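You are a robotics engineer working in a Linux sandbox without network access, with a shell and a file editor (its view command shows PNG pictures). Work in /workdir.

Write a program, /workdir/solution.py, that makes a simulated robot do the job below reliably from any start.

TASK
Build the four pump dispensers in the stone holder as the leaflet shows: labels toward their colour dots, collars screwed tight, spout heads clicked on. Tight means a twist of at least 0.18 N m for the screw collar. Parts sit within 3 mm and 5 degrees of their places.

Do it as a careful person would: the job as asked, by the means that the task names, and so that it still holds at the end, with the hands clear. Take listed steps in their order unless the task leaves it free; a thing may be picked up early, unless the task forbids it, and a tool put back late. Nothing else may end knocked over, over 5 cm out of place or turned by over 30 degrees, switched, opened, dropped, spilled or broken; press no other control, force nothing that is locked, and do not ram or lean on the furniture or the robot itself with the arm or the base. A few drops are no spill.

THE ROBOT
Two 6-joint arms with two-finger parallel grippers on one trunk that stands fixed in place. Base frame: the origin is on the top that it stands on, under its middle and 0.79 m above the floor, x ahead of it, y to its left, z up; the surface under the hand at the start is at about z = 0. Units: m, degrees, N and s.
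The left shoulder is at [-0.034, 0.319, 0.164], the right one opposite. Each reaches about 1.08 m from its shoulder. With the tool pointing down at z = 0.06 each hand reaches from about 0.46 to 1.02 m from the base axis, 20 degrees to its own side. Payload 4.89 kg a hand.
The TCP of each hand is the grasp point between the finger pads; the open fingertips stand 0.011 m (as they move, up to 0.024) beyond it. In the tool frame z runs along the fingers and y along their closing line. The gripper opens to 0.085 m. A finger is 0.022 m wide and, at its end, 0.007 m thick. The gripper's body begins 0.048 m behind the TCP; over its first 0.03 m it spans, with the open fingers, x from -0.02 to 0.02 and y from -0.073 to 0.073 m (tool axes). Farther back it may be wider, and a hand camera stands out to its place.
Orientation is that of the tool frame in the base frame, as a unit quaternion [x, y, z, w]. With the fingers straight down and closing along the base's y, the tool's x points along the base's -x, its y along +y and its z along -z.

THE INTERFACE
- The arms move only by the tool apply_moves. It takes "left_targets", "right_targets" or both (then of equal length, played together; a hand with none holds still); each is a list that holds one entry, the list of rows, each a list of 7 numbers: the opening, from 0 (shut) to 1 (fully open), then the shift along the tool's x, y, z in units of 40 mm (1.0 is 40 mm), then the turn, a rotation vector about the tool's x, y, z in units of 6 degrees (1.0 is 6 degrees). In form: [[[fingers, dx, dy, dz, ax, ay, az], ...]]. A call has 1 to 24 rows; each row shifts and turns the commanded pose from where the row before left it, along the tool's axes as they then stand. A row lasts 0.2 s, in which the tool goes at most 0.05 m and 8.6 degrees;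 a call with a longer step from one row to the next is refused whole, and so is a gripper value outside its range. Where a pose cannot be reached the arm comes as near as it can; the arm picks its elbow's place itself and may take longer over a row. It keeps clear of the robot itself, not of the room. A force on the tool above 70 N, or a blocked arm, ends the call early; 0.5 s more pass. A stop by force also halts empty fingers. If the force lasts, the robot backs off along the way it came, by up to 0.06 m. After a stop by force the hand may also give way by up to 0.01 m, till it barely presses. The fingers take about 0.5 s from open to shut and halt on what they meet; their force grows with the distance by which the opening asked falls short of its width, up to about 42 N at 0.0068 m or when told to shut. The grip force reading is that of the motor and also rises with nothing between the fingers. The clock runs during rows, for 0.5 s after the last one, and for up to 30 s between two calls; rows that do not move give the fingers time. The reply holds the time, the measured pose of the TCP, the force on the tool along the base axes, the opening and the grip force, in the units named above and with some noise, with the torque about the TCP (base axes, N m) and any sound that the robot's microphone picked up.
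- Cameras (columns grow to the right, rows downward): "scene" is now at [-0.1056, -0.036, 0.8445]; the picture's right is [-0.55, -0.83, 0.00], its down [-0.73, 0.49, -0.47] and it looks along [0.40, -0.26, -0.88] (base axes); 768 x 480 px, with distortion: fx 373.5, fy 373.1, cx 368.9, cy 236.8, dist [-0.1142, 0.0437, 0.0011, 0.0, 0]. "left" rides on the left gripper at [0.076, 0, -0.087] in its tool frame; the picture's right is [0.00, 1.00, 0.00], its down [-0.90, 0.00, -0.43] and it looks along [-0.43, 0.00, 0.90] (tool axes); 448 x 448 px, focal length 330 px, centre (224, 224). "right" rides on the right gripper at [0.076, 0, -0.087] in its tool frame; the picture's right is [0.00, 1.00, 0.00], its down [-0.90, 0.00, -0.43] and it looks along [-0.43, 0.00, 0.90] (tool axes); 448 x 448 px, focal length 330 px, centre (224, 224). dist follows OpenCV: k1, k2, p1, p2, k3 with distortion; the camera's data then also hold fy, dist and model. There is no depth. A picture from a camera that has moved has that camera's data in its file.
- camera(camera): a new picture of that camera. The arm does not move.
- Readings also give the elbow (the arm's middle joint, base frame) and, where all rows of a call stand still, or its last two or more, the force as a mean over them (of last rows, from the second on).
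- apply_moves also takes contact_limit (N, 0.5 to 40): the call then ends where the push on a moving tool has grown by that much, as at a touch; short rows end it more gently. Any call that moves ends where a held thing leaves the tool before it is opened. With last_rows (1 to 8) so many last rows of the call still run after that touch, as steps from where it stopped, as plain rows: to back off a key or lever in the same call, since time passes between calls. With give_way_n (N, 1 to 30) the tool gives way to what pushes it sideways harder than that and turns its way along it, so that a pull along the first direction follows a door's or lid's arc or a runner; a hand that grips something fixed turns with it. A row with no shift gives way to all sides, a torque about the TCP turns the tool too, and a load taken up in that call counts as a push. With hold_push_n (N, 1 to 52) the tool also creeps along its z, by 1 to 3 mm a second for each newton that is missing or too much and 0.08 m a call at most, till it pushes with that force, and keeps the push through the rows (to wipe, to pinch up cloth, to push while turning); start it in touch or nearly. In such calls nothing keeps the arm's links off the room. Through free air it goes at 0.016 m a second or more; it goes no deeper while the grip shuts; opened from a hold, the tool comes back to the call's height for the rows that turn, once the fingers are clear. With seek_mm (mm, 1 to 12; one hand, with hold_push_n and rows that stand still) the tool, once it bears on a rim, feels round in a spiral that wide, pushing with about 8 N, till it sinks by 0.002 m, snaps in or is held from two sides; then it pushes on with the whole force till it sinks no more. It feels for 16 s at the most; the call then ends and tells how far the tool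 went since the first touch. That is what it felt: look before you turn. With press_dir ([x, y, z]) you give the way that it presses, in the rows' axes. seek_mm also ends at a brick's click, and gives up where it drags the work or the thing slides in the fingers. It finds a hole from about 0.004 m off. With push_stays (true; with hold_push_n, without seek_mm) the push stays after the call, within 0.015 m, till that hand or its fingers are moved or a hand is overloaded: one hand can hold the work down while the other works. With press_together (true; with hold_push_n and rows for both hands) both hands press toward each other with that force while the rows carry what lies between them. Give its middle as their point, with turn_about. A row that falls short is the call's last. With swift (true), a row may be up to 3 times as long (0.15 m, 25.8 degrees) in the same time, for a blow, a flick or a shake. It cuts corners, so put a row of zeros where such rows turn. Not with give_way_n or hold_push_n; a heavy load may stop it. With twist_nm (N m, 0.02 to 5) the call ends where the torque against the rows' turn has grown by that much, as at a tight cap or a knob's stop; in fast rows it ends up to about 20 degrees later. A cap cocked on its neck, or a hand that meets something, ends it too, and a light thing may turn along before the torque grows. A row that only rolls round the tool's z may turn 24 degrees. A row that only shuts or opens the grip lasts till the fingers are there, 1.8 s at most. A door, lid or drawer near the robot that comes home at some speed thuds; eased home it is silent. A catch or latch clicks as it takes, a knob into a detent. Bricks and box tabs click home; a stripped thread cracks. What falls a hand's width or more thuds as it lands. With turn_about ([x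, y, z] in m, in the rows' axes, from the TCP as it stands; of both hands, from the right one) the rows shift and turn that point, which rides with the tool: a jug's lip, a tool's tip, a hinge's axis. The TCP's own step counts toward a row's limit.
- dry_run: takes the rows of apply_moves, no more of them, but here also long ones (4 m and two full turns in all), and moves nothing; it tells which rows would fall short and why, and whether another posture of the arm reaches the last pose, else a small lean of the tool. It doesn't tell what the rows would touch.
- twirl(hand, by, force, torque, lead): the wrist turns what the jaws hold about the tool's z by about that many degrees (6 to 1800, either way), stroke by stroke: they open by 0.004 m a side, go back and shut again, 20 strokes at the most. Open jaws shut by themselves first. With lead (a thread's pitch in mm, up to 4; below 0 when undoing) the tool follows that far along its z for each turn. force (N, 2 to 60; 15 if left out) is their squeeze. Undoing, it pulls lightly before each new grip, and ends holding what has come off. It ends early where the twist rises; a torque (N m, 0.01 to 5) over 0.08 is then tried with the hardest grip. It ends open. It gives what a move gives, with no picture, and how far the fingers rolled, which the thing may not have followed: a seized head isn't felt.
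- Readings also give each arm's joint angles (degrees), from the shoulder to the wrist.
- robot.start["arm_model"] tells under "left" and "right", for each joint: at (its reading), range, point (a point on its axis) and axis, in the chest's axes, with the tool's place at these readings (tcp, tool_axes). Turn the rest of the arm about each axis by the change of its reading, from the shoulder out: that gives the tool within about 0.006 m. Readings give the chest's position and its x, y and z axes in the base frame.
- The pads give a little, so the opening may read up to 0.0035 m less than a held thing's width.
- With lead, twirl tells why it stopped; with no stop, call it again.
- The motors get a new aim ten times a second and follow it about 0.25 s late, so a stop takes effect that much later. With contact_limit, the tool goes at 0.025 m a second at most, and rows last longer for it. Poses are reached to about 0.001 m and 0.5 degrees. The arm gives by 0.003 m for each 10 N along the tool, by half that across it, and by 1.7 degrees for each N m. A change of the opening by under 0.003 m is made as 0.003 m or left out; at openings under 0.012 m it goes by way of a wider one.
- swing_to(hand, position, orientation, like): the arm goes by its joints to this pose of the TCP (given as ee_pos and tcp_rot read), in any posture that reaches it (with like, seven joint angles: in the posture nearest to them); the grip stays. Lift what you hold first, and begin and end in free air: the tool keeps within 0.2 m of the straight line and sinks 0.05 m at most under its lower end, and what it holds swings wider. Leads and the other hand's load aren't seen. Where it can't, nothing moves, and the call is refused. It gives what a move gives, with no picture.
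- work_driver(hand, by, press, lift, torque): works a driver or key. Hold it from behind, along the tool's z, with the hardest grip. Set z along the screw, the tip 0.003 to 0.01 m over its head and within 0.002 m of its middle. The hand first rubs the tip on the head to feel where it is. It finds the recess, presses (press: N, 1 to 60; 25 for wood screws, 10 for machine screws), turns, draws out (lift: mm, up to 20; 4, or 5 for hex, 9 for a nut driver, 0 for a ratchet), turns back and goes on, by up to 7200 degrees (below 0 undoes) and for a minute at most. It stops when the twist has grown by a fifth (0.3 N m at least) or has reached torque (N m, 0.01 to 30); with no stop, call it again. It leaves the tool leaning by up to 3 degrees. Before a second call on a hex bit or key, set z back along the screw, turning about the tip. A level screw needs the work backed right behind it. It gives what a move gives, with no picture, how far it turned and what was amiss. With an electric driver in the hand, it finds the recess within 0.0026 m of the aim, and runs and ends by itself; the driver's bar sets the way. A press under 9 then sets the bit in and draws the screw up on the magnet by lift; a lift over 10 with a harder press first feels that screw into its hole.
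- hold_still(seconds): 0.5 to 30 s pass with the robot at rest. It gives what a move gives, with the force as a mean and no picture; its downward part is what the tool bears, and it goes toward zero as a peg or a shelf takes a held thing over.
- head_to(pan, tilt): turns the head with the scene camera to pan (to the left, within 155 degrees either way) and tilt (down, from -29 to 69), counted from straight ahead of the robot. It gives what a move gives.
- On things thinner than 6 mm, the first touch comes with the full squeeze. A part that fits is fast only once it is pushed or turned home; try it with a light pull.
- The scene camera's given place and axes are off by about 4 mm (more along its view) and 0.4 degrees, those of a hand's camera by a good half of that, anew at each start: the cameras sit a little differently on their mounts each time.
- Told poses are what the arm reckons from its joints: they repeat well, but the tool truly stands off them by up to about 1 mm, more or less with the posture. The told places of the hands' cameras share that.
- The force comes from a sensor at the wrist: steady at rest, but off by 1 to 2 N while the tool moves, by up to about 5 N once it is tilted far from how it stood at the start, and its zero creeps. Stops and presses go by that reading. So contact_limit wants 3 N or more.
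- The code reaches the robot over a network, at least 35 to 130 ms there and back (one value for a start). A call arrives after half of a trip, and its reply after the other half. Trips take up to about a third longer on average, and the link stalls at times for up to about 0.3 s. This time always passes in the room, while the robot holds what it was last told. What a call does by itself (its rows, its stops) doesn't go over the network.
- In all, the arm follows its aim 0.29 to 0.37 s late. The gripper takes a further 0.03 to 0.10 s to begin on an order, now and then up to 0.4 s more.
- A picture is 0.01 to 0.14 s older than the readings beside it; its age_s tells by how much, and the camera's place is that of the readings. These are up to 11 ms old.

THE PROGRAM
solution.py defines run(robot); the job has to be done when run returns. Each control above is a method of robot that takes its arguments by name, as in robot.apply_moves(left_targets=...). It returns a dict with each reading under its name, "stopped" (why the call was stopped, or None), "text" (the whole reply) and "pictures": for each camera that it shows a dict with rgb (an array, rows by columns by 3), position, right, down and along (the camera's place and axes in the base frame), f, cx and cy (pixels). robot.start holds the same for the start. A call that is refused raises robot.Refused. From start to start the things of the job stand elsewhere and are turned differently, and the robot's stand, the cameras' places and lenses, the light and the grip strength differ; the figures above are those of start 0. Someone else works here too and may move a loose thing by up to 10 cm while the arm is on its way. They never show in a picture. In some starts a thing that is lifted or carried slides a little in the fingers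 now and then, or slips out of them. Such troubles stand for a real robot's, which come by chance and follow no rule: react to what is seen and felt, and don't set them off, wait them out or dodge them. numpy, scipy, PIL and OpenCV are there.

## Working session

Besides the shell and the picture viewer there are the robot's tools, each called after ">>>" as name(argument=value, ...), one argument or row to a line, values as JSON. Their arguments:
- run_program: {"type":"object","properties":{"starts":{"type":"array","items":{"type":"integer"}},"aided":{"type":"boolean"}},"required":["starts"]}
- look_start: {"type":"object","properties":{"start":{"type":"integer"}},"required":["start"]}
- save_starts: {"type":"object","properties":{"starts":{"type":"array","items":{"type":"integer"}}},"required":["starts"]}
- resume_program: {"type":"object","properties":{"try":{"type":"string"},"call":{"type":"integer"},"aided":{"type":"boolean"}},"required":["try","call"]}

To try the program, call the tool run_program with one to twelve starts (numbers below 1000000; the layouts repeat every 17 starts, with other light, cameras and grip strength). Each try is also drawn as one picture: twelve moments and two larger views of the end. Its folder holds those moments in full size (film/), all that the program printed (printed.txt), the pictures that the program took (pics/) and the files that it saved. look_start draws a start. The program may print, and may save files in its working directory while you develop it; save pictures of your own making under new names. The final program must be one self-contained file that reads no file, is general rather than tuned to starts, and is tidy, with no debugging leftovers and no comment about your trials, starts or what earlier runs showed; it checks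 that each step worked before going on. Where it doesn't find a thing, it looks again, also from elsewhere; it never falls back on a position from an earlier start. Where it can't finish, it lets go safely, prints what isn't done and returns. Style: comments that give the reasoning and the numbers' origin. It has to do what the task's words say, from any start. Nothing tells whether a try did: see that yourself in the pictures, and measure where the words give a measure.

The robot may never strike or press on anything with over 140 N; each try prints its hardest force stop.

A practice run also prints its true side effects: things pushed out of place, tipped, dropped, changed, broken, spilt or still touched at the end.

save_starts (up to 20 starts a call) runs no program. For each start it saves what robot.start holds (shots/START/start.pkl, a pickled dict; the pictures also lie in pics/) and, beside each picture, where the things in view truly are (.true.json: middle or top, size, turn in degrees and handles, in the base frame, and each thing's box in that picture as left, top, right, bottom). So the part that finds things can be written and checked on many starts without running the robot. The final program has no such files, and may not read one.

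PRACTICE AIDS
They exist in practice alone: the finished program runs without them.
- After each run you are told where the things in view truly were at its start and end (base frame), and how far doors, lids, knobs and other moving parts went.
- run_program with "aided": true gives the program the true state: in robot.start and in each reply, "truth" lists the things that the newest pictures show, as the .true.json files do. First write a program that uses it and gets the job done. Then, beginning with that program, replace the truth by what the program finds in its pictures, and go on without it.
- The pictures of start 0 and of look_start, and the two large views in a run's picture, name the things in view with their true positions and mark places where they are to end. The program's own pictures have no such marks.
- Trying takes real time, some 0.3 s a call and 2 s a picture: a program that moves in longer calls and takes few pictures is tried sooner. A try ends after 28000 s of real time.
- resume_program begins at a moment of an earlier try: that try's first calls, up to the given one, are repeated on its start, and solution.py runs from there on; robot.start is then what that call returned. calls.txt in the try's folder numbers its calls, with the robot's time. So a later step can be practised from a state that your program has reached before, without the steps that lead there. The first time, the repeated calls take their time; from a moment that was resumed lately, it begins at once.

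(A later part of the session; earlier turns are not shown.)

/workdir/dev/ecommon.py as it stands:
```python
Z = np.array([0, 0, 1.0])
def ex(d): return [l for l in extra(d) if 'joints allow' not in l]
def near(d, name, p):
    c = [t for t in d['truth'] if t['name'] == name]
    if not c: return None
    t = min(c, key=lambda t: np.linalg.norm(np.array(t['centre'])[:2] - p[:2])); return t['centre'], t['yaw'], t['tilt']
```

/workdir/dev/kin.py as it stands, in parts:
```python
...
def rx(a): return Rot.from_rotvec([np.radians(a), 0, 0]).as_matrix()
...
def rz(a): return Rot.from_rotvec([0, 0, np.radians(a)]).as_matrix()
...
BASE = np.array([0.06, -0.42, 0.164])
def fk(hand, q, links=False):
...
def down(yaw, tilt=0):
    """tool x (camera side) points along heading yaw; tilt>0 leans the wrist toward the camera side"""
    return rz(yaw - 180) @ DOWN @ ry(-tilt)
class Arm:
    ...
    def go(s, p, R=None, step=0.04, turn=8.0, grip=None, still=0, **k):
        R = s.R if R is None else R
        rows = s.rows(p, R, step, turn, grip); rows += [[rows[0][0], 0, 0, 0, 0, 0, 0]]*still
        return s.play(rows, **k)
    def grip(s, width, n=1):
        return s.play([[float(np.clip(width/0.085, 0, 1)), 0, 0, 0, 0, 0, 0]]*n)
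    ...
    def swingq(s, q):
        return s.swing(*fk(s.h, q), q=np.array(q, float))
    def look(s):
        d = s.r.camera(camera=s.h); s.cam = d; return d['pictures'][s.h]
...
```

>>> resume_program(
  try="runs/009_start12",
  call=112,
  aided=true,
)

```text
start 12: the program ran to its end; ended at 308 s after 59 calls; force stops 0; side effects: none; picture: runs/010_start12/film.png
truly, at the start (base frame, m): stone holder middle [0.272, -0.199, 0.016], turned -3.0 degrees; square bottle middle [0.43, 0.082, 0.053], turned -90.0 degrees; square bottle middle [0.353, 0.16, 0.053], turned -90.0 degrees; square bottle middle [0.43, 0.16, 0.053], turned -90.0 degrees; square bottle middle [0.353, 0.082, 0.053], turned -90.0 degrees; dip tube pump middle [0.206, -0.393, 0.06], turned -90.0 degrees; dip tube pump middle [0.272, -0.393, 0.06], turned -90.0 degrees; dip tube pump middle [0.338, -0.393, 0.06], turned -90.0 degrees; dip tube pump middle [0.404, -0.393, 0.06], turned -90.0 degrees; screw collar middle [0.184, -0.33, 0.015], turned -72.0 degrees; spout head middle [0.22, 0.114, 0.016], turned 112.0 degrees; screw collar middle [0.272, -0.335, 0.015], turned -90.0 degrees; spout head middle [0.283, 0.053, 0.016], turned 0.0 degrees; screw collar middle [0.417, -0.463, 0.009], turned 168.0 degrees; spout head middle [0.174, 0.21, 0.01], turned 64.0 degrees; screw collar middle [0.404, -0.335, 0.015], turned -90.0 degrees
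truly, at the end (base frame, m): stone holder middle [0.272, -0.199, 0.016], turned -3.0 degrees; square bottle middle [0.43, 0.082, 0.053], turned -90.0 degrees; square bottle middle [0.353, 0.16, 0.053], turned -90.0 degrees; square bottle middle [0.307, -0.201, 0.057], turned -3.0 degrees; square bottle middle [0.375, -0.205, 0.057], turned -3.0 degrees; dip tube pump middle [0.206, -0.393, 0.06], turned -90.0 degrees; dip tube pump middle [0.306, -0.201, 0.084], turned -90.0 degrees; dip tube pump middle [0.375, -0.204, 0.084], turned -86.0 degrees; dip tube pump middle [0.404, -0.393, 0.06], turned -90.0 degrees; screw collar middle [0.184, -0.33, 0.015], turned -72.0 degrees; spout head middle [0.22, 0.114, 0.016], turned 112.0 degrees; screw collar middle [0.375, -0.205, 0.1], turned 66.0 degrees; spout head middle [0.375, -0.214, 0.133], turned -1.0 degrees; screw collar middle [0.417, -0.463, 0.009], turned 168.0 degrees; spout head middle [0.174, 0.21, 0.01], turned 64.0 degrees; screw collar middle [0.404, -0.335, 0.015], turned -90.0 degrees
74, -0.214, 0.138], -2.0, 1) ([0.374, -0.204, 0.084], -87.0, 0) ([0.374, -0.205, 0.056], -3.0, 0)
push [ 0.3744 -0.2047  0.1537] f [-0.5  0.7 11.1] m [0.   0.02] [] ([0.374, -0.214, 0.137], -2.0, 1) ([0.374, -0.204, 0.084], -87.0, 0) ([0.375, -0.205, 0.056], -3.0, 0)
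push [ 0.3742 -0.2042  0.1533] f [-0.1 -0.3 13.4] m [0.01 0.03] [] ([0.374, -0.214, 0.137], -2.0, 0) ([0.374, -0.204, 0.084], -87.0, 0) ([0.374, -0.205, 0.056], -3.0, 0)
push [ 0.3745 -0.2046  0.1493] f [-0.8  0.7  9. ] m [ 0.06 -0.01] ['heard: snap'] ([0.374, -0.214, 0.133], -2.0, 1) ([0.374, -0.204, 0.084], -86.0, 0) ([0.375, -0.205, 0.056], -3.0, 0)
push [ 0.3744 -0.2043  0.149 ] f [-0.4 -0.4 11.7] m [ 0.04 -0.01] [] ([0.374, -0.214, 0.133], -2.0, 0) ([0.374, -0.204, 0.084], -86.0, 0) ([0.375, -0.205, 0.056], -3.0, 0)
push [ 0.3745 -0.2047  0.1488] f [-0.5  0.1 16. ] m [0.04 0.  ] [] ([0.374, -0.214, 0.132], -2.0, 0) ([0.375, -0.204, 0.084], -86.0, 0) ([0.375, -0.205, 0.056], -3.0, 0)
push [ 0.3748 -0.2047  0.1487] f [-1.   0.2 19.7] m [0.07 0.  ] [] ([0.375, -0.215, 0.132], -2.0, 0) ([0.375, -0.204, 0.084], -86.0, 0) ([0.375, -0.205, 0.056], -3.0, 0)
push [ 0.3749 -0.205   0.1468] f [-1.   0.5 20.5] m [0.01 0.03] [] ([0.375, -0.215, 0.132], -2.0, 1) ([0.375, -0.204, 0.084], -86.0, 0) ([0.375, -0.205, 0.056], -3.0, 0)
push [ 0.3751 -0.205   0.1452] f [-1.2  0.3 21.2] m [0.03 0.04] [] ([0.375, -0.215, 0.132], -1.0, 1) ([0.375, -0.205, 0.084], -86.0, 0) ([0.375, -0.205, 0.056], -3.0, 0)
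push [ 0.3749 -0.205   0.143 ] f [-0.3 -0.2 19.7] m [0.06 0.05] [] ([0.375, -0.215, 0.132], -1.0, 0) ([0.375, -0.204, 0.084], -86.0, 0) ([0.375, -0.205, 0.056], -3.0, 0)
push [ 0.375  -0.2049  0.1411] f [-0.8 -0.2 21. ] m [0.06 0.02] [] ([0.375, -0.215, 0.132], -1.0, 0) ([0.375, -0.205, 0.084], -86.0, 0) ([0.375, -0.205, 0.056], -3.0, 0)
push [ 0.3751 -0.2051  0.1394] f [-1.  -0.2 21. ] m [ 0.05 -0.02] [] ([0.375, -0.215, 0.132], -1.0, 1) ([0.375, -0.205, 0.084], -86.0, 0) ([0.375, -0.205, 0.056], -3.0, 0)
pull [ 0.3748 -0.2043  0.1399] f [ 0.2 -1.  10. ] m [0.04 0.04] [] ([0.375, -0.214, 0.132], -1.0, 1) ([0.375, -0.204, 0.084], -86.0, 0) ([0.375, -0.205, 0.056], -3.0, 0)
open [ 0.3737 -0.2039  0.1397] f [ 0.  -0.2  0.1] m [ 0.03 -0.01] [] ([0.375, -0.214, 0.133], -1.0, 1) ([0.375, -0.204, 0.084], -86.0, 0) ([0.375, -0.205, 0.057], -3.0, 0)
end [ 0.3743 -0.2042  0.1994] f [ 0.2  0.  -0.3] m [-0.01  0.02] [] ([0.375, -0.214, 0.133], -1.0, 1) ([0.375, -0.204, 0.084], -86.0, 0) ([0.375, -0.205, 0.057], -3.0, 0)
```

```bash
cd /workdir; sed 's/  */ /g' runs/010_start12/printed.txt | cut -c1-220 | sed -n '1,34p' | grep -v '^ up'
```

```text
(0.004, 0) [ 0.3782 -0.2045 0.1665]
touch [ 0.3783 -0.2049 0.1616] f [0.1 0. 1.1] m [0.02 0.02] ['stopped in row 5 (left hand): the force on the too'] ([0.378, -0.214, 0.145], -2.0, 1) ([0.374, -0.205, 0.084], -88.0, 0) ([0.374, -0.205, 0.057], -4.0, 0)
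 6N [ 0.3785 -0.2048 0.1615] f [ 0.1 -0.4 6.7] m [0. 0.06] [] ([0.378, -0.215, 0.145], -2.0, 1) ([0.374, -0.206, 0.084], -88.0, 0) ([0.374, -0.205, 0.056], -4.0, 0)
(0.003, 0) [ 0.3772 -0.2044 0.1673]
touch [ 0.3774 -0.2048 0.1616] f [0.4 0. 1.1] m [0.03 0.08] ['stopped in row 5 (left hand): the force on the too'] ([0.377, -0.214, 0.145], -2.0, 1) ([0.374, -0.206, 0.084], -88.0, 0) ([0.374, -0.205, 0.057], -4.0, 0)
 6N [ 0.3775 -0.2053 0.1615] f [0.1 0.5 7.2] m [0. 0.11] [] ([0.377, -0.215, 0.145], -2.0, 1) ([0.374, -0.206, 0.084], -88.0, 1) ([0.374, -0.205, 0.057], -4.0, 0)
(0.002, 0) [ 0.3761 -0.2042 0.1666]
touch [ 0.3764 -0.2047 0.1615] f [ 0. -0.1 1.2] m [0.03 0.03] ['stopped in row 6 (left hand): the force on the too'] ([0.376, -0.214, 0.145], -2.0, 1) ([0.374, -0.206, 0.084], -88.0, 0) ([0.374, -0.205, 0.057], -4.0, 0)
 6N [ 0.3766 -0.2046 0.1614] f [-0.6 -0.4 6.5] m [-0.01 0.02] [] ([0.376, -0.214, 0.145], -2.0, 1) ([0.374, -0.206, 0.084], -88.0, 0) ([0.374, -0.205, 0.056], -4.0, 0)
(0, 0.002) [ 0.3735 -0.2025 0.1667]
touch [ 0.3744 -0.2024 0.1615] f [-0.4 0.1 0.9] m [ 0. -0.04] ['stopped in row 6 (left hand): the force on the too'] ([0.374, -0.212, 0.145], -2.0, 1) ([0.374, -0.206, 0.084], -88.0, 0) ([0.374, -0.205, 0.057], -4.0, 0)
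 6N [ 0.3745 -0.2029 0.1614] f [-1. -0.1 6.5] m [-0.02 -0.08] [] ([0.374, -0.213, 0.145], -2.0, 1) ([0.375, -0.206, 0.084], -88.0, 0) ([0.374, -0.205, 0.056], -4.0, 0)
(0, -0.002) [ 0.3742 -0.2066 0.1671]
touch [ 0.3737 -0.2065 0.1576] f [ 0.2 -0.1 -0.5] m [0.02 0.02] ['stopped in row 8 (left hand): the force on the too'] ([0.373, -0.216, 0.141], -2.0, 1) ([0.374, -0.206, 0.085], -87.0, 0) ([0.374, -0.205, 0.057], -4.0, 0
 6N [ 0.3738 -0.2066 0.1554] f [0.1 0.1 6. ] m [ 0.02 -0.01] [] ([0.373, -0.216, 0.139], -2.0, 1) ([0.374, -0.206, 0.084], -87.0, 0) ([0.375, -0.206, 0.056], -4.0, 0)
(-0.002, 0) [ 0.3728 -0.2044 0.1667]
touch [ 0.3719 -0.2047 0.1555] f [ 0.4 -0.5 0.9] m [0.05 0.02] ['stopped in row 9 (left hand): the force on the too'] ([0.372, -0.214, 0.139], -2.0, 1) ([0.372, -0.204, 0.084], -87.0, 0) ([0.373, -0.205, 0.057], -4.0, 0)
 6N [ 0.3717 -0.2047 0.1554] f [ 0.9 -0.7 4.7] m [ 0.09 -0.02] [] ([0.371, -0.214, 0.139], -2.0, 1) ([0.372, -0.204, 0.084], -87.0, 0) ([0.373, -0.205, 0.057], -4.0, 0)
(-0.001, 0) [ 0.3729 -0.2038 0.1674]
touch [ 0.3726 -0.2042 0.1556] f [ 0. -0.4 1. ] m [ 0.03 -0.03] ['stopped in row 8 (left hand): the force on the too'] ([0.373, -0.214, 0.139], -2.0, 1) ([0.373, -0.204, 0.084], -86.0, 0) ([0.373, -0.205, 0.057], -3.0, 0
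 6N [ 0.3727 -0.2043 0.1555] f [-0.2 -0.2 4.7] m [0.05 0. ] [] ([0.373, -0.214, 0.139], -2.0, 1) ([0.373, -0.204, 0.084], -86.0, 0) ([0.373, -0.205, 0.056], -3.0, 0)
(0, 0) [ 0.3742 -0.2039 0.1673]
touch [ 0.3741 -0.2041 0.1554] f [-0.1 -0.2 0.9] m [ 0. -0.01] ['stopped in row 8 (left hand): the force on the too'] ([0.374, -0.214, 0.139], -2.0, 1) ([0.374, -0.204, 0.084], -87.0, 0) ([0.374, -0.205, 0.057], -3.0, 0)
 6N [ 0.3742 -0.2043 0.1553] f [-0.3 0.1 4.5] m [0.01 0. ] [] ([0.374, -0.214, 0.139], -2.0, 1) ([0.374, -0.204, 0.084], -87.0, 0) ([0.374, -0.205, 0.056], -3.0, 0)
push [ 0.3743 -0.2045 0.1549] f [-0.6 0.7 7.7] m [ 0.02 -0.01] [] ([0.374, -0.214, 0.138], -2.0, 1) ([0.374, -0.204, 0.084], -87.0, 0) ([0.374, -0.205, 0.056], -3.0, 0)
push [ 0.3744 -0.2047 0.1537] f [-0.5 0.7 11.1] m [0. 0.02] [] ([0.374, -0.214, 0.137], -2.0, 1) ([0.374, -0.204, 0.084], -87.0, 0) ([0.375, -0.205, 0.056], -3.0, 0)
push [ 0.3742 -0.2042 0.1533] f [-0.1 -0.3 13.4] m [0.01 0.03] [] ([0.374, -0.214, 0.137], -2.0, 0) ([0.374, -0.204, 0.084], -87.0, 0) ([0.374, -0.205, 0.056], -3.0, 0)
```

```bash
cd /workdir/dev; cat > e7.py <<'EOF'
def run(robot):
    L, R = Arm(robot, 'left'), Arm(robot, 'right')
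    R.swingq([0, -10, 40, 30, 90, 0]); R.swingq([60, -10, 15, 90, 90, 0])
    L.go([0.22, -0.1, 0.35], down(90)); robot.camera(camera='scene')
    L.go([0.2, -0.05, 0.52], down(90, 0)); L.go(L.p, rz(-90) @ rx(-55) @ down(90)); print(L.p, L.R, L.q, ex(L.d)); robot.camera(camera='scene')
    L.go([0.3, -0.2, 0.3], down(90))
    b = np.array([0.206, -0.393, 0])
    L.go(b + 0.2*Z, down(90), grip=0.04/0.085); L.go(b + 0.15*Z, down(90)); L.go(b + 0.119*Z, down(90)); print(L.p, ex(L.d)); L.grip(0); print(L.w)
    L.go(b + 0.2*Z, step=0.02); L.go([0.35, -0.1, 0.4], down(90))
    R.swingq([0, -30, 20, 90, 90, 0]); R.swingq([-25, -50, 20, 90, 90, 0]); print(R.q, ex(R.d))
    F = rz(-25)
    for al, lat in [(0.02,0.25),(0.02,0.23),(0.02,0.21),(0.02,0.19),(0.02,0.17),(0.02,0.15),(0.02,0.13),(0.05,0.13),(0.07,0.13),(0.05,0.19),(0.05, 0.1)]:
        p = BASE*[1,1,0] + F @ [al, lat, 0]
        L.go(p + 0.39*Z, down(60)); L.go(p + 0.38*Z, down(60)); L.go(p + 0.27*Z, down(60), step=0.005, contact_limit=3)
        print(al, lat, 'tip above axis', round(L.p[2] - 0.110 - 0.164, 4), F.T @ (L.p - BASE), [e[:110] for e in ex(L.d)])
        L.go(p + 0.39*Z, down(60))
    L.look()
    L.go([0.35, 0.0, 0.4], down(90))
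    R.swingq([-35, -20, 60, 90, 90, 0]); q = R.q.copy()
    def pump(d): return near(d, 'dip tube pump', np.array([0.272, -0.393]))
    robot.camera(camera='scene'); p0 = pump(robot.start)
    for q0 in np.arange(-50, -100, -2.0):
        q[0] = q0; d = R.go(*fk('right', q))
        if d['stopped'] or 'leant' in d['text'] or (pump(d) and abs(pump(d)[0][0] - 0.272) < 0.01 and pump(d) != p0):
            print('HIT', R.q, pump(d), ex(d)); break
    print(R.q)
EOF
cat kin.py ecommon.py e7.py > ../solution.py
```

```text
(no output)
```

>>> run_program(
  starts=[12],
  aided=true,
)

```text
start 12: the program crashed; ended at 28 s after 16 calls; force stops 0; side effects: pd pump0 is still touched; picture: runs/011_start12/film.png
truly, at the start (base frame, m): stone holder middle [0.272, -0.199, 0.016], turned -3.0 degrees; square bottle middle [0.43, 0.082, 0.053], turned -90.0 degrees; square bottle middle [0.353, 0.16, 0.053], turned -90.0 degrees; square bottle middle [0.43, 0.16, 0.053], turned -90.0 degrees; square bottle middle [0.353, 0.082, 0.053], turned -90.0 degrees; dip tube pump middle [0.206, -0.393, 0.06], turned -90.0 degrees; dip tube pump middle [0.272, -0.393, 0.06], turned -90.0 degrees; dip tube pump middle [0.338, -0.393, 0.06], turned -90.0 degrees; dip tube pump middle [0.404, -0.393, 0.06], turned -90.0 degrees; screw collar middle [0.184, -0.33, 0.015], turned -72.0 degrees; spout head middle [0.22, 0.114, 0.016], turned 112.0 degrees; screw collar middle [0.272, -0.335, 0.015], turned -90.0 degrees; spout head middle [0.283, 0.053, 0.016], turned 0.0 degrees; screw collar middle [0.417, -0.463, 0.009], turned 168.0 degrees; spout head middle [0.174, 0.21, 0.01], turned 64.0 degrees; screw collar middle [0.404, -0.335, 0.015], turned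 -90.0 degrees
truly, at the end (base frame, m): stone holder middle [0.272, -0.199, 0.016], turned -3.0 degrees; square bottle middle [0.43, 0.082, 0.053], turned -90.0 degrees; square bottle middle [0.353, 0.16, 0.053], turned -90.0 degrees; square bottle middle [0.43, 0.16, 0.053], turned -90.0 degrees; square bottle middle [0.353, 0.082, 0.053], turned -90.0 degrees; dip tube pump middle [0.349, -0.099, 0.34], turned -90.0 degrees; dip tube pump middle [0.272, -0.393, 0.06], turned -90.0 degrees; dip tube pump middle [0.338, -0.393, 0.06], turned -90.0 degrees; dip tube pump middle [0.404, -0.393, 0.06], turned -90.0 degrees; screw collar middle [0.184, -0.33, 0.015], turned -72.0 degrees; spout head middle [0.22, 0.114, 0.016], turned 112.0 degrees; screw collar middle [0.272, -0.335, 0.015], turned -90.0 degrees; spout head middle [0.283, 0.053, 0.016], turned 0.0 degrees; screw collar middle [0.417, -0.463, 0.009], turned 168.0 degrees; spout head middle [0.174, 0.21, 0.01], turned 64.0 degrees; screw collar middle [0.404, -0.335, 0.015], turned -90.0 degrees
[ 0.2009 -0.05    0.5201] [[ 0.5732  0.0081 -0.8194]
 [ 0.0025 -1.     -0.0081]
 [-0.8194  0.0025 -0.5732]] [  40.7   19.1   45.8   17.8   57.3 -153.5] []
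[ 0.2067 -0.393   0.1187] []
0.0079
Traceback (most recent call last):
  File "solution.py", line 102, in run
    R.swingq([0, -30, 20, 90, 90, 0]); R.swingq([-25, -50, 20, 90, 90, 0]); print(R.q, ex(R.d))
                                       ~~~~~~~~^^^^^^^^^^^^^^^^^^^^^^^^^^^
  File "solution.py", line 74, in swingq
    return s.swing(*fk(s.h, q), q=np.array(q, float))
           ~~~~~~~^^^^^^^^^^^^^^^^^^^^^^^^^^^^^^^^^^^
  File "solution.py", line 72, in swing
    return s.read(s.r.swing_to(hand=s.h, position=[float(x) for x in p], orientation=[float(x) for x in Rot.from_matrix(R).as_quat()], like=[float(x) for x in np.insert(q, 2, 0)]))
                  ~~~~~~~~~~~~^^^^^^^^^^^^^^^^^^^^^^^^^^^^^^^^^^^^^^^^^^^^^^^^^^^^^^^^^^^^^^^^^^^^^^^^^^^^^^^^^^^^^^^^^^^^^^^^^^^^^^^^^^^^^^^^^^^^^^^^^^^^^^^^^^^^^^^^^^^^^^^^^^^^^
Refused: it found no way there; nothing moved
```

```bash
cd /workdir; ls; ls dev runs; cat dev/kin.py
```

```text
dev
pics
runs
shots
solution.py
start0
tmp
dev:
e1.py
e2.py
e3.py
e4.py
e5.py
e6.py
e7.py
ecommon.py
kin.py
mont.py
t2.py
t3.py
t_kin.py
vis.py

runs:
002_start1
004_start12
005_start12
006_start12
007_start12
008_start12
009_start12
010_start12
011_start12
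import numpy as np, cv2, time, pickle
from scipy.spatial.transform import Rotation as Rot
np.set_printoptions(precision=4, suppress=True, linewidth=160)
DOWN = np.diag([-1.0, 1.0, -1.0])
MIRROR = np.diag([1.0, -1.0, 1.0])
LO = np.array([-170, -95, 2, -66, -170, -175.0]); HI = np.array([170, 112, 164, 273, 170, 175.0])
def rx(a): return Rot.from_rotvec([np.radians(a), 0, 0]).as_matrix()
def ry(a): return Rot.from_rotvec([0, np.radians(a), 0]).as_matrix()
def rz(a): return Rot.from_rotvec([0, 0, np.radians(a)]).as_matrix()
def wrap(a): return (a + 180) % 360 - 180
BASE = np.array([0.06, -0.42, 0.164])
def fk(hand, q, links=False):
    F = rz(q[0]); a1, a2 = np.radians(q[1]), np.radians(q[1] + q[2])
    el = np.array([0.425*np.sin(a1), 0, 0.425*np.cos(a1)])
    w1 = el + [0.392*np.sin(a2), 0, 0.392*np.cos(a2)]
    R4 = ry(q[1] + q[2] - q[3]); R = R4 @ rx(90 - q[4]) @ DOWN @ rz(q[5])
    Y = np.array([0, 1.0, 0])
    w2 = w1 + 0.134*Y; w3 = w2 + 0.1*R4[:, 0]; p = w3 + 0.242*R[:, 2]
    pts = np.array([0.138*Y, el + 0.138*Y, el + 0.007*Y, w1 + 0.007*Y, w2, w3, p]) @ F.T + BASE
    R = F @ R
    if hand == 'left': pts = pts @ MIRROR; R = MIRROR @ R @ MIRROR
    return (pts, R) if links else (pts[-1], R)
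def ik(hand, p, R, flip=False):
    p = np.asarray(p, float)
    if hand == 'left': p = MIRROR @ p; R = MIRROR @ R @ MIRROR
    w = p - 0.242*R[:, 2] - BASE; r = np.hypot(w[0], w[1])
    if r < 0.135: return None
    q0 = np.degrees(np.arctan2(w[1], w[0]) - np.arcsin(0.134/r))
    F = rz(q0); w = F.T @ w; Rl = F.T @ R; z = Rl[:, 2]
    b = -np.degrees(np.arcsin(z[1])); phi = np.degrees(np.arctan2(-z[0], -z[2]))
    if flip: b = -180 - b; phi += 180
    M = (ry(phi) @ rx(-b) @ DOWN).T @ Rl; q6 = np.degrees(np.arctan2(M[1, 0], M[0, 0]))
    u = w - 0.1*ry(phi)[:, 0]; d2 = u[0]**2 + u[2]**2
    c = (d2 - 0.425**2 - 0.392**2)/(2*0.425*0.392)
    if abs(c) > 1: return None
    q3 = np.arccos(c); q1 = np.arctan2(u[0], u[2]) - np.arctan2(0.392*np.sin(q3), 0.425 + 0.392*c)
    q1, q3 = np.degrees([q1, q3])
    return np.array([wrap(q0), q1, q3, (q1 + q3 - phi + 66) % 360 - 66, wrap(90 + b), q6])
def down(yaw, tilt=0):
    """tool x (camera side) points along heading yaw; tilt>0 leans the wrist toward the camera side"""
    return rz(yaw - 180) @ DOWN @ ry(-tilt)
class Arm:
    def __init__(s, robot, hand):
        s.r, s.h = robot, hand; s.open = 1.0; s.read(robot.start)
    def read(s, d):
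        s.d = d; s.p = np.array(d[s.h + '_ee_pos']); s.R = Rot.from_quat(d[s.h + '_tcp_rot']).as_matrix()
        s.q = np.array(d[s.h + '_joint angles'])[[0, 1, 3, 4, 5, 6]]; s.f = np.array(d[s.h + '_wrist_force']); s.m = np.array(d[s.h + '_moment']); s.w = d[s.h + '_gripper_width']; s.g = d[s.h + '_grasp_force']
        return d
    def rows(s, p, R, step=0.04, turn=8.0, grip=None):
        g = s.open if grip is None else grip
        w = Rot.from_matrix(s.R.T @ R).as_rotvec(); dp = np.asarray(p) - s.p
        n = int(max(1, np.ceil(np.linalg.norm(dp)/step), np.ceil(np.degrees(np.linalg.norm(w))/turn)))
        out = []
        for i in range(n):
            Ri = s.R @ Rot.from_rotvec(w*i/n).as_matrix()
            out.append([g] + list(Ri.T @ dp/n/0.04) + list(np.degrees(w)/n/6))
        return [[float(x) for x in r] for r in out]
    def play(s, rows, **k):
        for i in range(0, len(rows), 24):
            d = s.read(s.r.apply_moves(**{s.h + '_targets': [rows[i:i+24]]}, **k))
            if d['stopped']: break
        s.open = rows[-1][0]
        return d
    def go(s, p, R=None, step=0.04, turn=8.0, grip=None, still=0, **k):
        R = s.R if R is None else R
        rows = s.rows(p, R, step, turn, grip); rows += [[rows[0][0], 0, 0, 0, 0, 0, 0]]*still
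        return s.play(rows, **k)
    def grip(s, width, n=1):
        return s.play([[float(np.clip(width/0.085, 0, 1)), 0, 0, 0, 0, 0, 0]]*n)
    def swing(s, p, R, q=None):
        q = ik(s.h, p, R) if q is None else q
        return s.read(s.r.swing_to(hand=s.h, position=[float(x) for x in p], orientation=[float(x) for x in Rot.from_matrix(R).as_quat()], like=[float(x) for x in np.insert(q, 2, 0)]))
    def swingq(s, q):
        return s.swing(*fk(s.h, q), q=np.array(q, float))
    def look(s):
        d = s.r.camera(camera=s.h); s.cam = d; return d['pictures'][s.h]
    def say(s, tag=''):
        print(tag, 't', s.d['time'], s.h, 'p', s.p, 'z', s.R[:, 2], 'f', s.f, 'm', s.m, 'w', s.w, 'g', s.g, 'stop', s.d['stopped'])
def extra(d):
    return [l for l in d['text'].split('\n') if not l.startswith(('left_', 'right_', 'chest', 'head pan', 'time'))]
CAM_P = np.array([0.076, 0, -0.087]); CAM_TILT = 25.5
def view_pose(target, heading, pitch, dist):
    """camera stands off target toward heading, looking pitch degrees off vertical"""
    R = down(heading, pitch - CAM_TILT)
    along = R @ np.array([-np.sin(np.radians(CAM_TILT)), 0, np.cos(np.radians(CAM_TILT))])
    return np.asarray(target) - dist*along - R @ CAM_P, R
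```

```bash
cd /workdir; cat dev/vis.py dev/mont.py dev/ecommon.py; cat dev/e7.py; ls shots/0 shots/0/pics; cat shots/0/pics/000_scene.true.json | head -80
```

```text
from kin import *
import json
def load(path):
    c=json.load(open(path[:-4]+'.json')); c={k:(np.array(v) if isinstance(v,list) else v) for k,v in c.items()}
    c['rgb']=cv2.imread(path)[:,:,::-1].copy(); return c
def proj(c,P):
    P=np.atleast_2d(P)-c['position']; z=P@c['along']; x=P@c['right']/z; y=P@c['down']/z
    if 'dist' in c:
        k1,k2,p1,p2,k3=c['dist']; r2=x*x+y*y; s=1+k1*r2+k2*r2*r2
        x,y=x*s+2*p1*x*y+p2*(r2+2*x*x), y*s+p1*(r2+2*y*y)+2*p2*x*y
    return np.stack([c['cx']+c['f']*x,c['cy']+c.get('fy',c['f'])*y],-1)
def ray(c,u,v):
    if 'dist' in c:
        K=np.array([[c['f'],0,c['cx']],[0,c['fy'],c['cy']],[0,0,1]]); x,y=cv2.undistortPoints(np.array([[[u,v]]],float),K,c['dist'])[0,0]
    else: x,y=(u-c['cx'])/c['f'],(v-c['cy'])/c['f']
    return c['right']*x+c['down']*y+c['along']
def onz(c,u,v,z):
    d=ray(c,u,v); return c['position']+d*(z-c['position'][2])/d[2]
def ortho(c,z,x0,x1,y0,y1,res):
    xs=np.arange(x1,x0,-res); ys=np.arange(y1,y0,-res); X,Y=np.meshgrid(xs,ys,indexing='ij')
    uv=proj(c,np.stack([X.ravel(),Y.ravel(),np.full(X.size,z)],1)).reshape(X.shape+(2,)).astype(np.float32)
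    return cv2.remap(c['rgb'],uv[...,0],uv[...,1],cv2.INTER_CUBIC)
def plane(c,o,ax,ay,w,h0,h1,res,grid=0.005):
    us=np.arange(-w,w,res); vs=np.arange(h1,h0,-res); U,V=np.meshgrid(us,vs)
    P=np.array(o)+U[...,None]*np.array(ax)+V[...,None]*np.array(ay)
    uv=proj(c,P.reshape(-1,3)).reshape(U.shape+(2,)).astype(np.float32)
    im=cv2.remap(c['rgb'],uv[...,0],uv[...,1],cv2.INTER_CUBIC)[:,:,::-1].copy(); im=np.clip(im*1.3,0,255).astype(np.uint8); ov=im.copy()
    for u in np.arange(-np.floor(w/grid)*grid,w,grid): cv2.line(ov,(int(round((u+w)/res)),0),(int(round((u+w)/res)),im.shape[0]),(255,255,0),1)
    for v in np.arange(np.ceil(h0/grid)*grid,h1,grid):
        y=int(round((h1-v)/res)); cv2.line(ov,(0,y),(im.shape[1],y),(255,255,0),1); cv2.putText(im,'%.0f'%(v*1000),(0,y),0,0.45,(0,255,255)); cv2.putText(ov,'%.0f'%(v*1000),(0,y),0,0.45,(0,255,255))
    return cv2.addWeighted(im,0.75,ov,0.25,0)
import sys,cv2,numpy as np
def mont(files,out,cols=3,scale=1.0,rot=True,gain=1.0):
    ims=[]
    for f in files:
        im=cv2.imread(f)
        if rot and 'scene' not in f: im=im[::-1,::-1]
        im=cv2.resize(im,None,fx=scale,fy=scale,interpolation=cv2.INTER_CUBIC if scale>=1 else cv2.INTER_AREA)
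        im=np.clip(im*gain,0,255).astype(np.uint8)
        cv2.putText(im,f.split('/')[-1][:-4],(5,18),0,0.55,(0,255,255),1); ims.append(im)
    while len(ims)%cols: ims.append(np.zeros_like(ims[0]))
    cv2.imwrite(out,np.vstack([np.hstack(ims[i:i+cols]) for i in range(0,len(ims),cols)]))
if __name__=='__main__':
    mont(sys.argv[5:],sys.argv[1],int(sys.argv[2]),float(sys.argv[3]),True,float(sys.argv[4]))
Z = np.array([0, 0, 1.0])
def ex(d): return [l for l in extra(d) if 'joints allow' not in l]
def near(d, name, p):
    c = [t for t in d['truth'] if t['name'] == name]
    if not c: return None
    t = min(c, key=lambda t: np.linalg.norm(np.array(t['centre'])[:2] - p[:2])); return t['centre'], t['yaw'], t['tilt']
def run(robot):
    L, R = Arm(robot, 'left'), Arm(robot, 'right')
    R.swingq([0, -10, 40, 30, 90, 0]); R.swingq([60, -10, 15, 90, 90, 0])
    L.go([0.22, -0.1, 0.35], down(90)); robot.camera(camera='scene')
    L.go([0.2, -0.05, 0.52], down(90, 0)); L.go(L.p, rz(-90) @ rx(-55) @ down(90)); print(L.p, L.R, L.q, ex(L.d)); robot.camera(camera='scene')
    L.go([0.3, -0.2, 0.3], down(90))
    b = np.array([0.206, -0.393, 0])
    L.go(b + 0.2*Z, down(90), grip=0.04/0.085); L.go(b + 0.15*Z, down(90)); L.go(b + 0.119*Z, down(90)); print(L.p, ex(L.d)); L.grip(0); print(L.w)
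    L.go(b + 0.2*Z, step=0.02); L.go([0.35, -0.1, 0.4], down(90))
    R.swingq([0, -30, 20, 90, 90, 0]); R.swingq([-25, -50, 20, 90, 90, 0]); print(R.q, ex(R.d))
    F = rz(-25)
    for al, lat in [(0.02,0.25),(0.02,0.23),(0.02,0.21),(0.02,0.19),(0.02,0.17),(0.02,0.15),(0.02,0.13),(0.05,0.13),(0.07,0.13),(0.05,0.19),(0.05, 0.1)]:
        p = BASE*[1,1,0] + F @ [al, lat, 0]
        L.go(p + 0.39*Z, down(60)); L.go(p + 0.38*Z, down(60)); L.go(p + 0.27*Z, down(60), step=0.005, contact_limit=3)
        print(al, lat, 'tip above axis', round(L.p[2] - 0.110 - 0.164, 4), F.T @ (L.p - BASE), [e[:110] for e in ex(L.d)])
        L.go(p + 0.39*Z, down(60))
    L.look()
    L.go([0.35, 0.0, 0.4], down(90))
    R.swingq([-35, -20, 60, 90, 90, 0]); q = R.q.copy()
    def pump(d): return near(d, 'dip tube pump', np.array([0.272, -0.393]))
    robot.camera(camera='scene'); p0 = pump(robot.start)
    for q0 in np.arange(-50, -100, -2.0):
        q[0] = q0; d = R.go(*fk('right', q))
        if d['stopped'] or 'leant' in d['text'] or (pump(d) and abs(pump(d)[0][0] - 0.272) < 0.01 and pump(d) != p0):
            print('HIT', R.q, pump(d), ex(d)); break
    print(R.q)
shots/0:
pics
start.pkl

shots/0/pics:
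000_left.json
000_left.png
000_left.true.json
000_right.json
000_right.png
000_right.true.json
000_scene.json
000_scene.png
000_scene.true.json
{"time_s": 0.0, "things": [{"name": "stone holder", "centre": [0.336, -0.214, 0.016], "size": [0.28, 0.086, 0.032], "yaw": -12.0, "tilt": 0, "foot_top_z": [0.0, 0.032], "box": [302, 181, 370, 285]}, {"name": "square bottle", "centre": [0.43, -0.005, 0.053], "size": [0.044, 0.044, 0.093], "yaw": -88.0, "tilt": 0, "foot_top_z": [0.006, 0.099], "box": [226, 222, 255, 256]}, {"name": "square bottle", "centre": [0.35, 0.07, 0.053], "size": [0.044, 0.044, 0.093], "yaw": -88.0, "tilt": 0, "foot_top_z": [0.006, 0.099], "box": [209, 262, 243, 296]}, {"name": "square bottle", "centre": [0.427, 0.073, 0.053], "size": [0.044, 0.044, 0.093], "yaw": -88.0, "tilt": 0, "foot_top_z": [0.006, 0.099], "box": [196, 239, 229, 270]}, {"name": "square bottle", "centre": [0.316, -0.009, 0.053], "size": [0.044, 0.044, 0.093], "yaw": -108.0, "tilt": 0, "foot_top_z": [0.006, 0.099], "box": [248, 257, 277, 290]}, {"name": "dip tube pump", "centre": [0.206, -0.493, 0.06], "size": [0.023, 0.023, 0.102], "yaw": -90.0, "tilt": 0, "foot_top_z": [0.009, 0.111], "box": [451, 192, 461, 209]}, {"name": "dip tube pump", "centre": [0.272, -0.493, 0.06], "size": [0.023, 0.023, 0.102], "yaw": -90.0, "tilt": 0, "foot_top_z": [0.009, 0.111], "box": [435, 174, 444, 191]}, {"name": "dip tube pump", "centre": [0.338, -0.493, 0.06], "size": [0.023, 0.023, 0.102], "yaw": -90.0, "tilt": 0, "foot_top_z": [0.009, 0.111], "box": [419, 157, 428, 174]}, {"name": "dip tube pump", "centre": [0.404, -0.493, 0.06], "size": [0.023, 0.023, 0.102], "yaw": -90.0, "tilt": 0, "foot_top_z": [0.009, 0.111], "box": [404, 140, 413, 158]}, {"name": "screw collar", "centre": [0.242, -0.429, 0.015],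 "size": [0.03, 0.03, 0.017], "yaw": -5.0, "tilt": 0, "foot_top_z": [0.006, 0.023], "box": [418, 210, 430, 223]}, {"name": "spout head", "centre": [0.291, 0.115, 0.01], "size": [0.02, 0.04, 0.02], "yaw": -20.0, "tilt": 0, "foot_top_z": [0.0, 0.02], "box": [214, 310, 232, 321]}, {"name": "screw collar", "centre": [0.142, -0.527, 0.009], "size": [0.03, 0.03, 0.017], "yaw": -29.0, "tilt": 0, "foot_top_z": [0.0, 0.017]}, {"name": "spout head", "centre": [0.209, -0.102, 0.01], "size": [0.02, 0.04, 0.02], "yaw": -140.0, "tilt": 0, "foot_top_z": [0.0, 0.02], "box": [318, 284, 328, 301]}, {"name": "screw collar", "centre": [0.301, -0.449, 0.015], "size": [0.03, 0.03, 0.017], "yaw": -78.0, "tilt": 0, "foot_top_z": [0.006, 0.023], "box": [410, 191, 422, 204]}, {"name": "spout head", "centre": [0.197, 0.066, 0.016], "size": [0.02, 0.04, 0.02], "yaw": 157.0, "tilt": 0, "foot_top_z": [0.006, 0.026], "box": [250, 330, 269, 342]}, {"name": "screw collar", "centre": [0.404, -0.435, 0.015], "size": [0.03, 0.03, 0.017], "yaw": -90.0, "tilt": 0, "foot_top_z": [0.006, 0.023], "box": [384, 169, 395, 180]}]}
```

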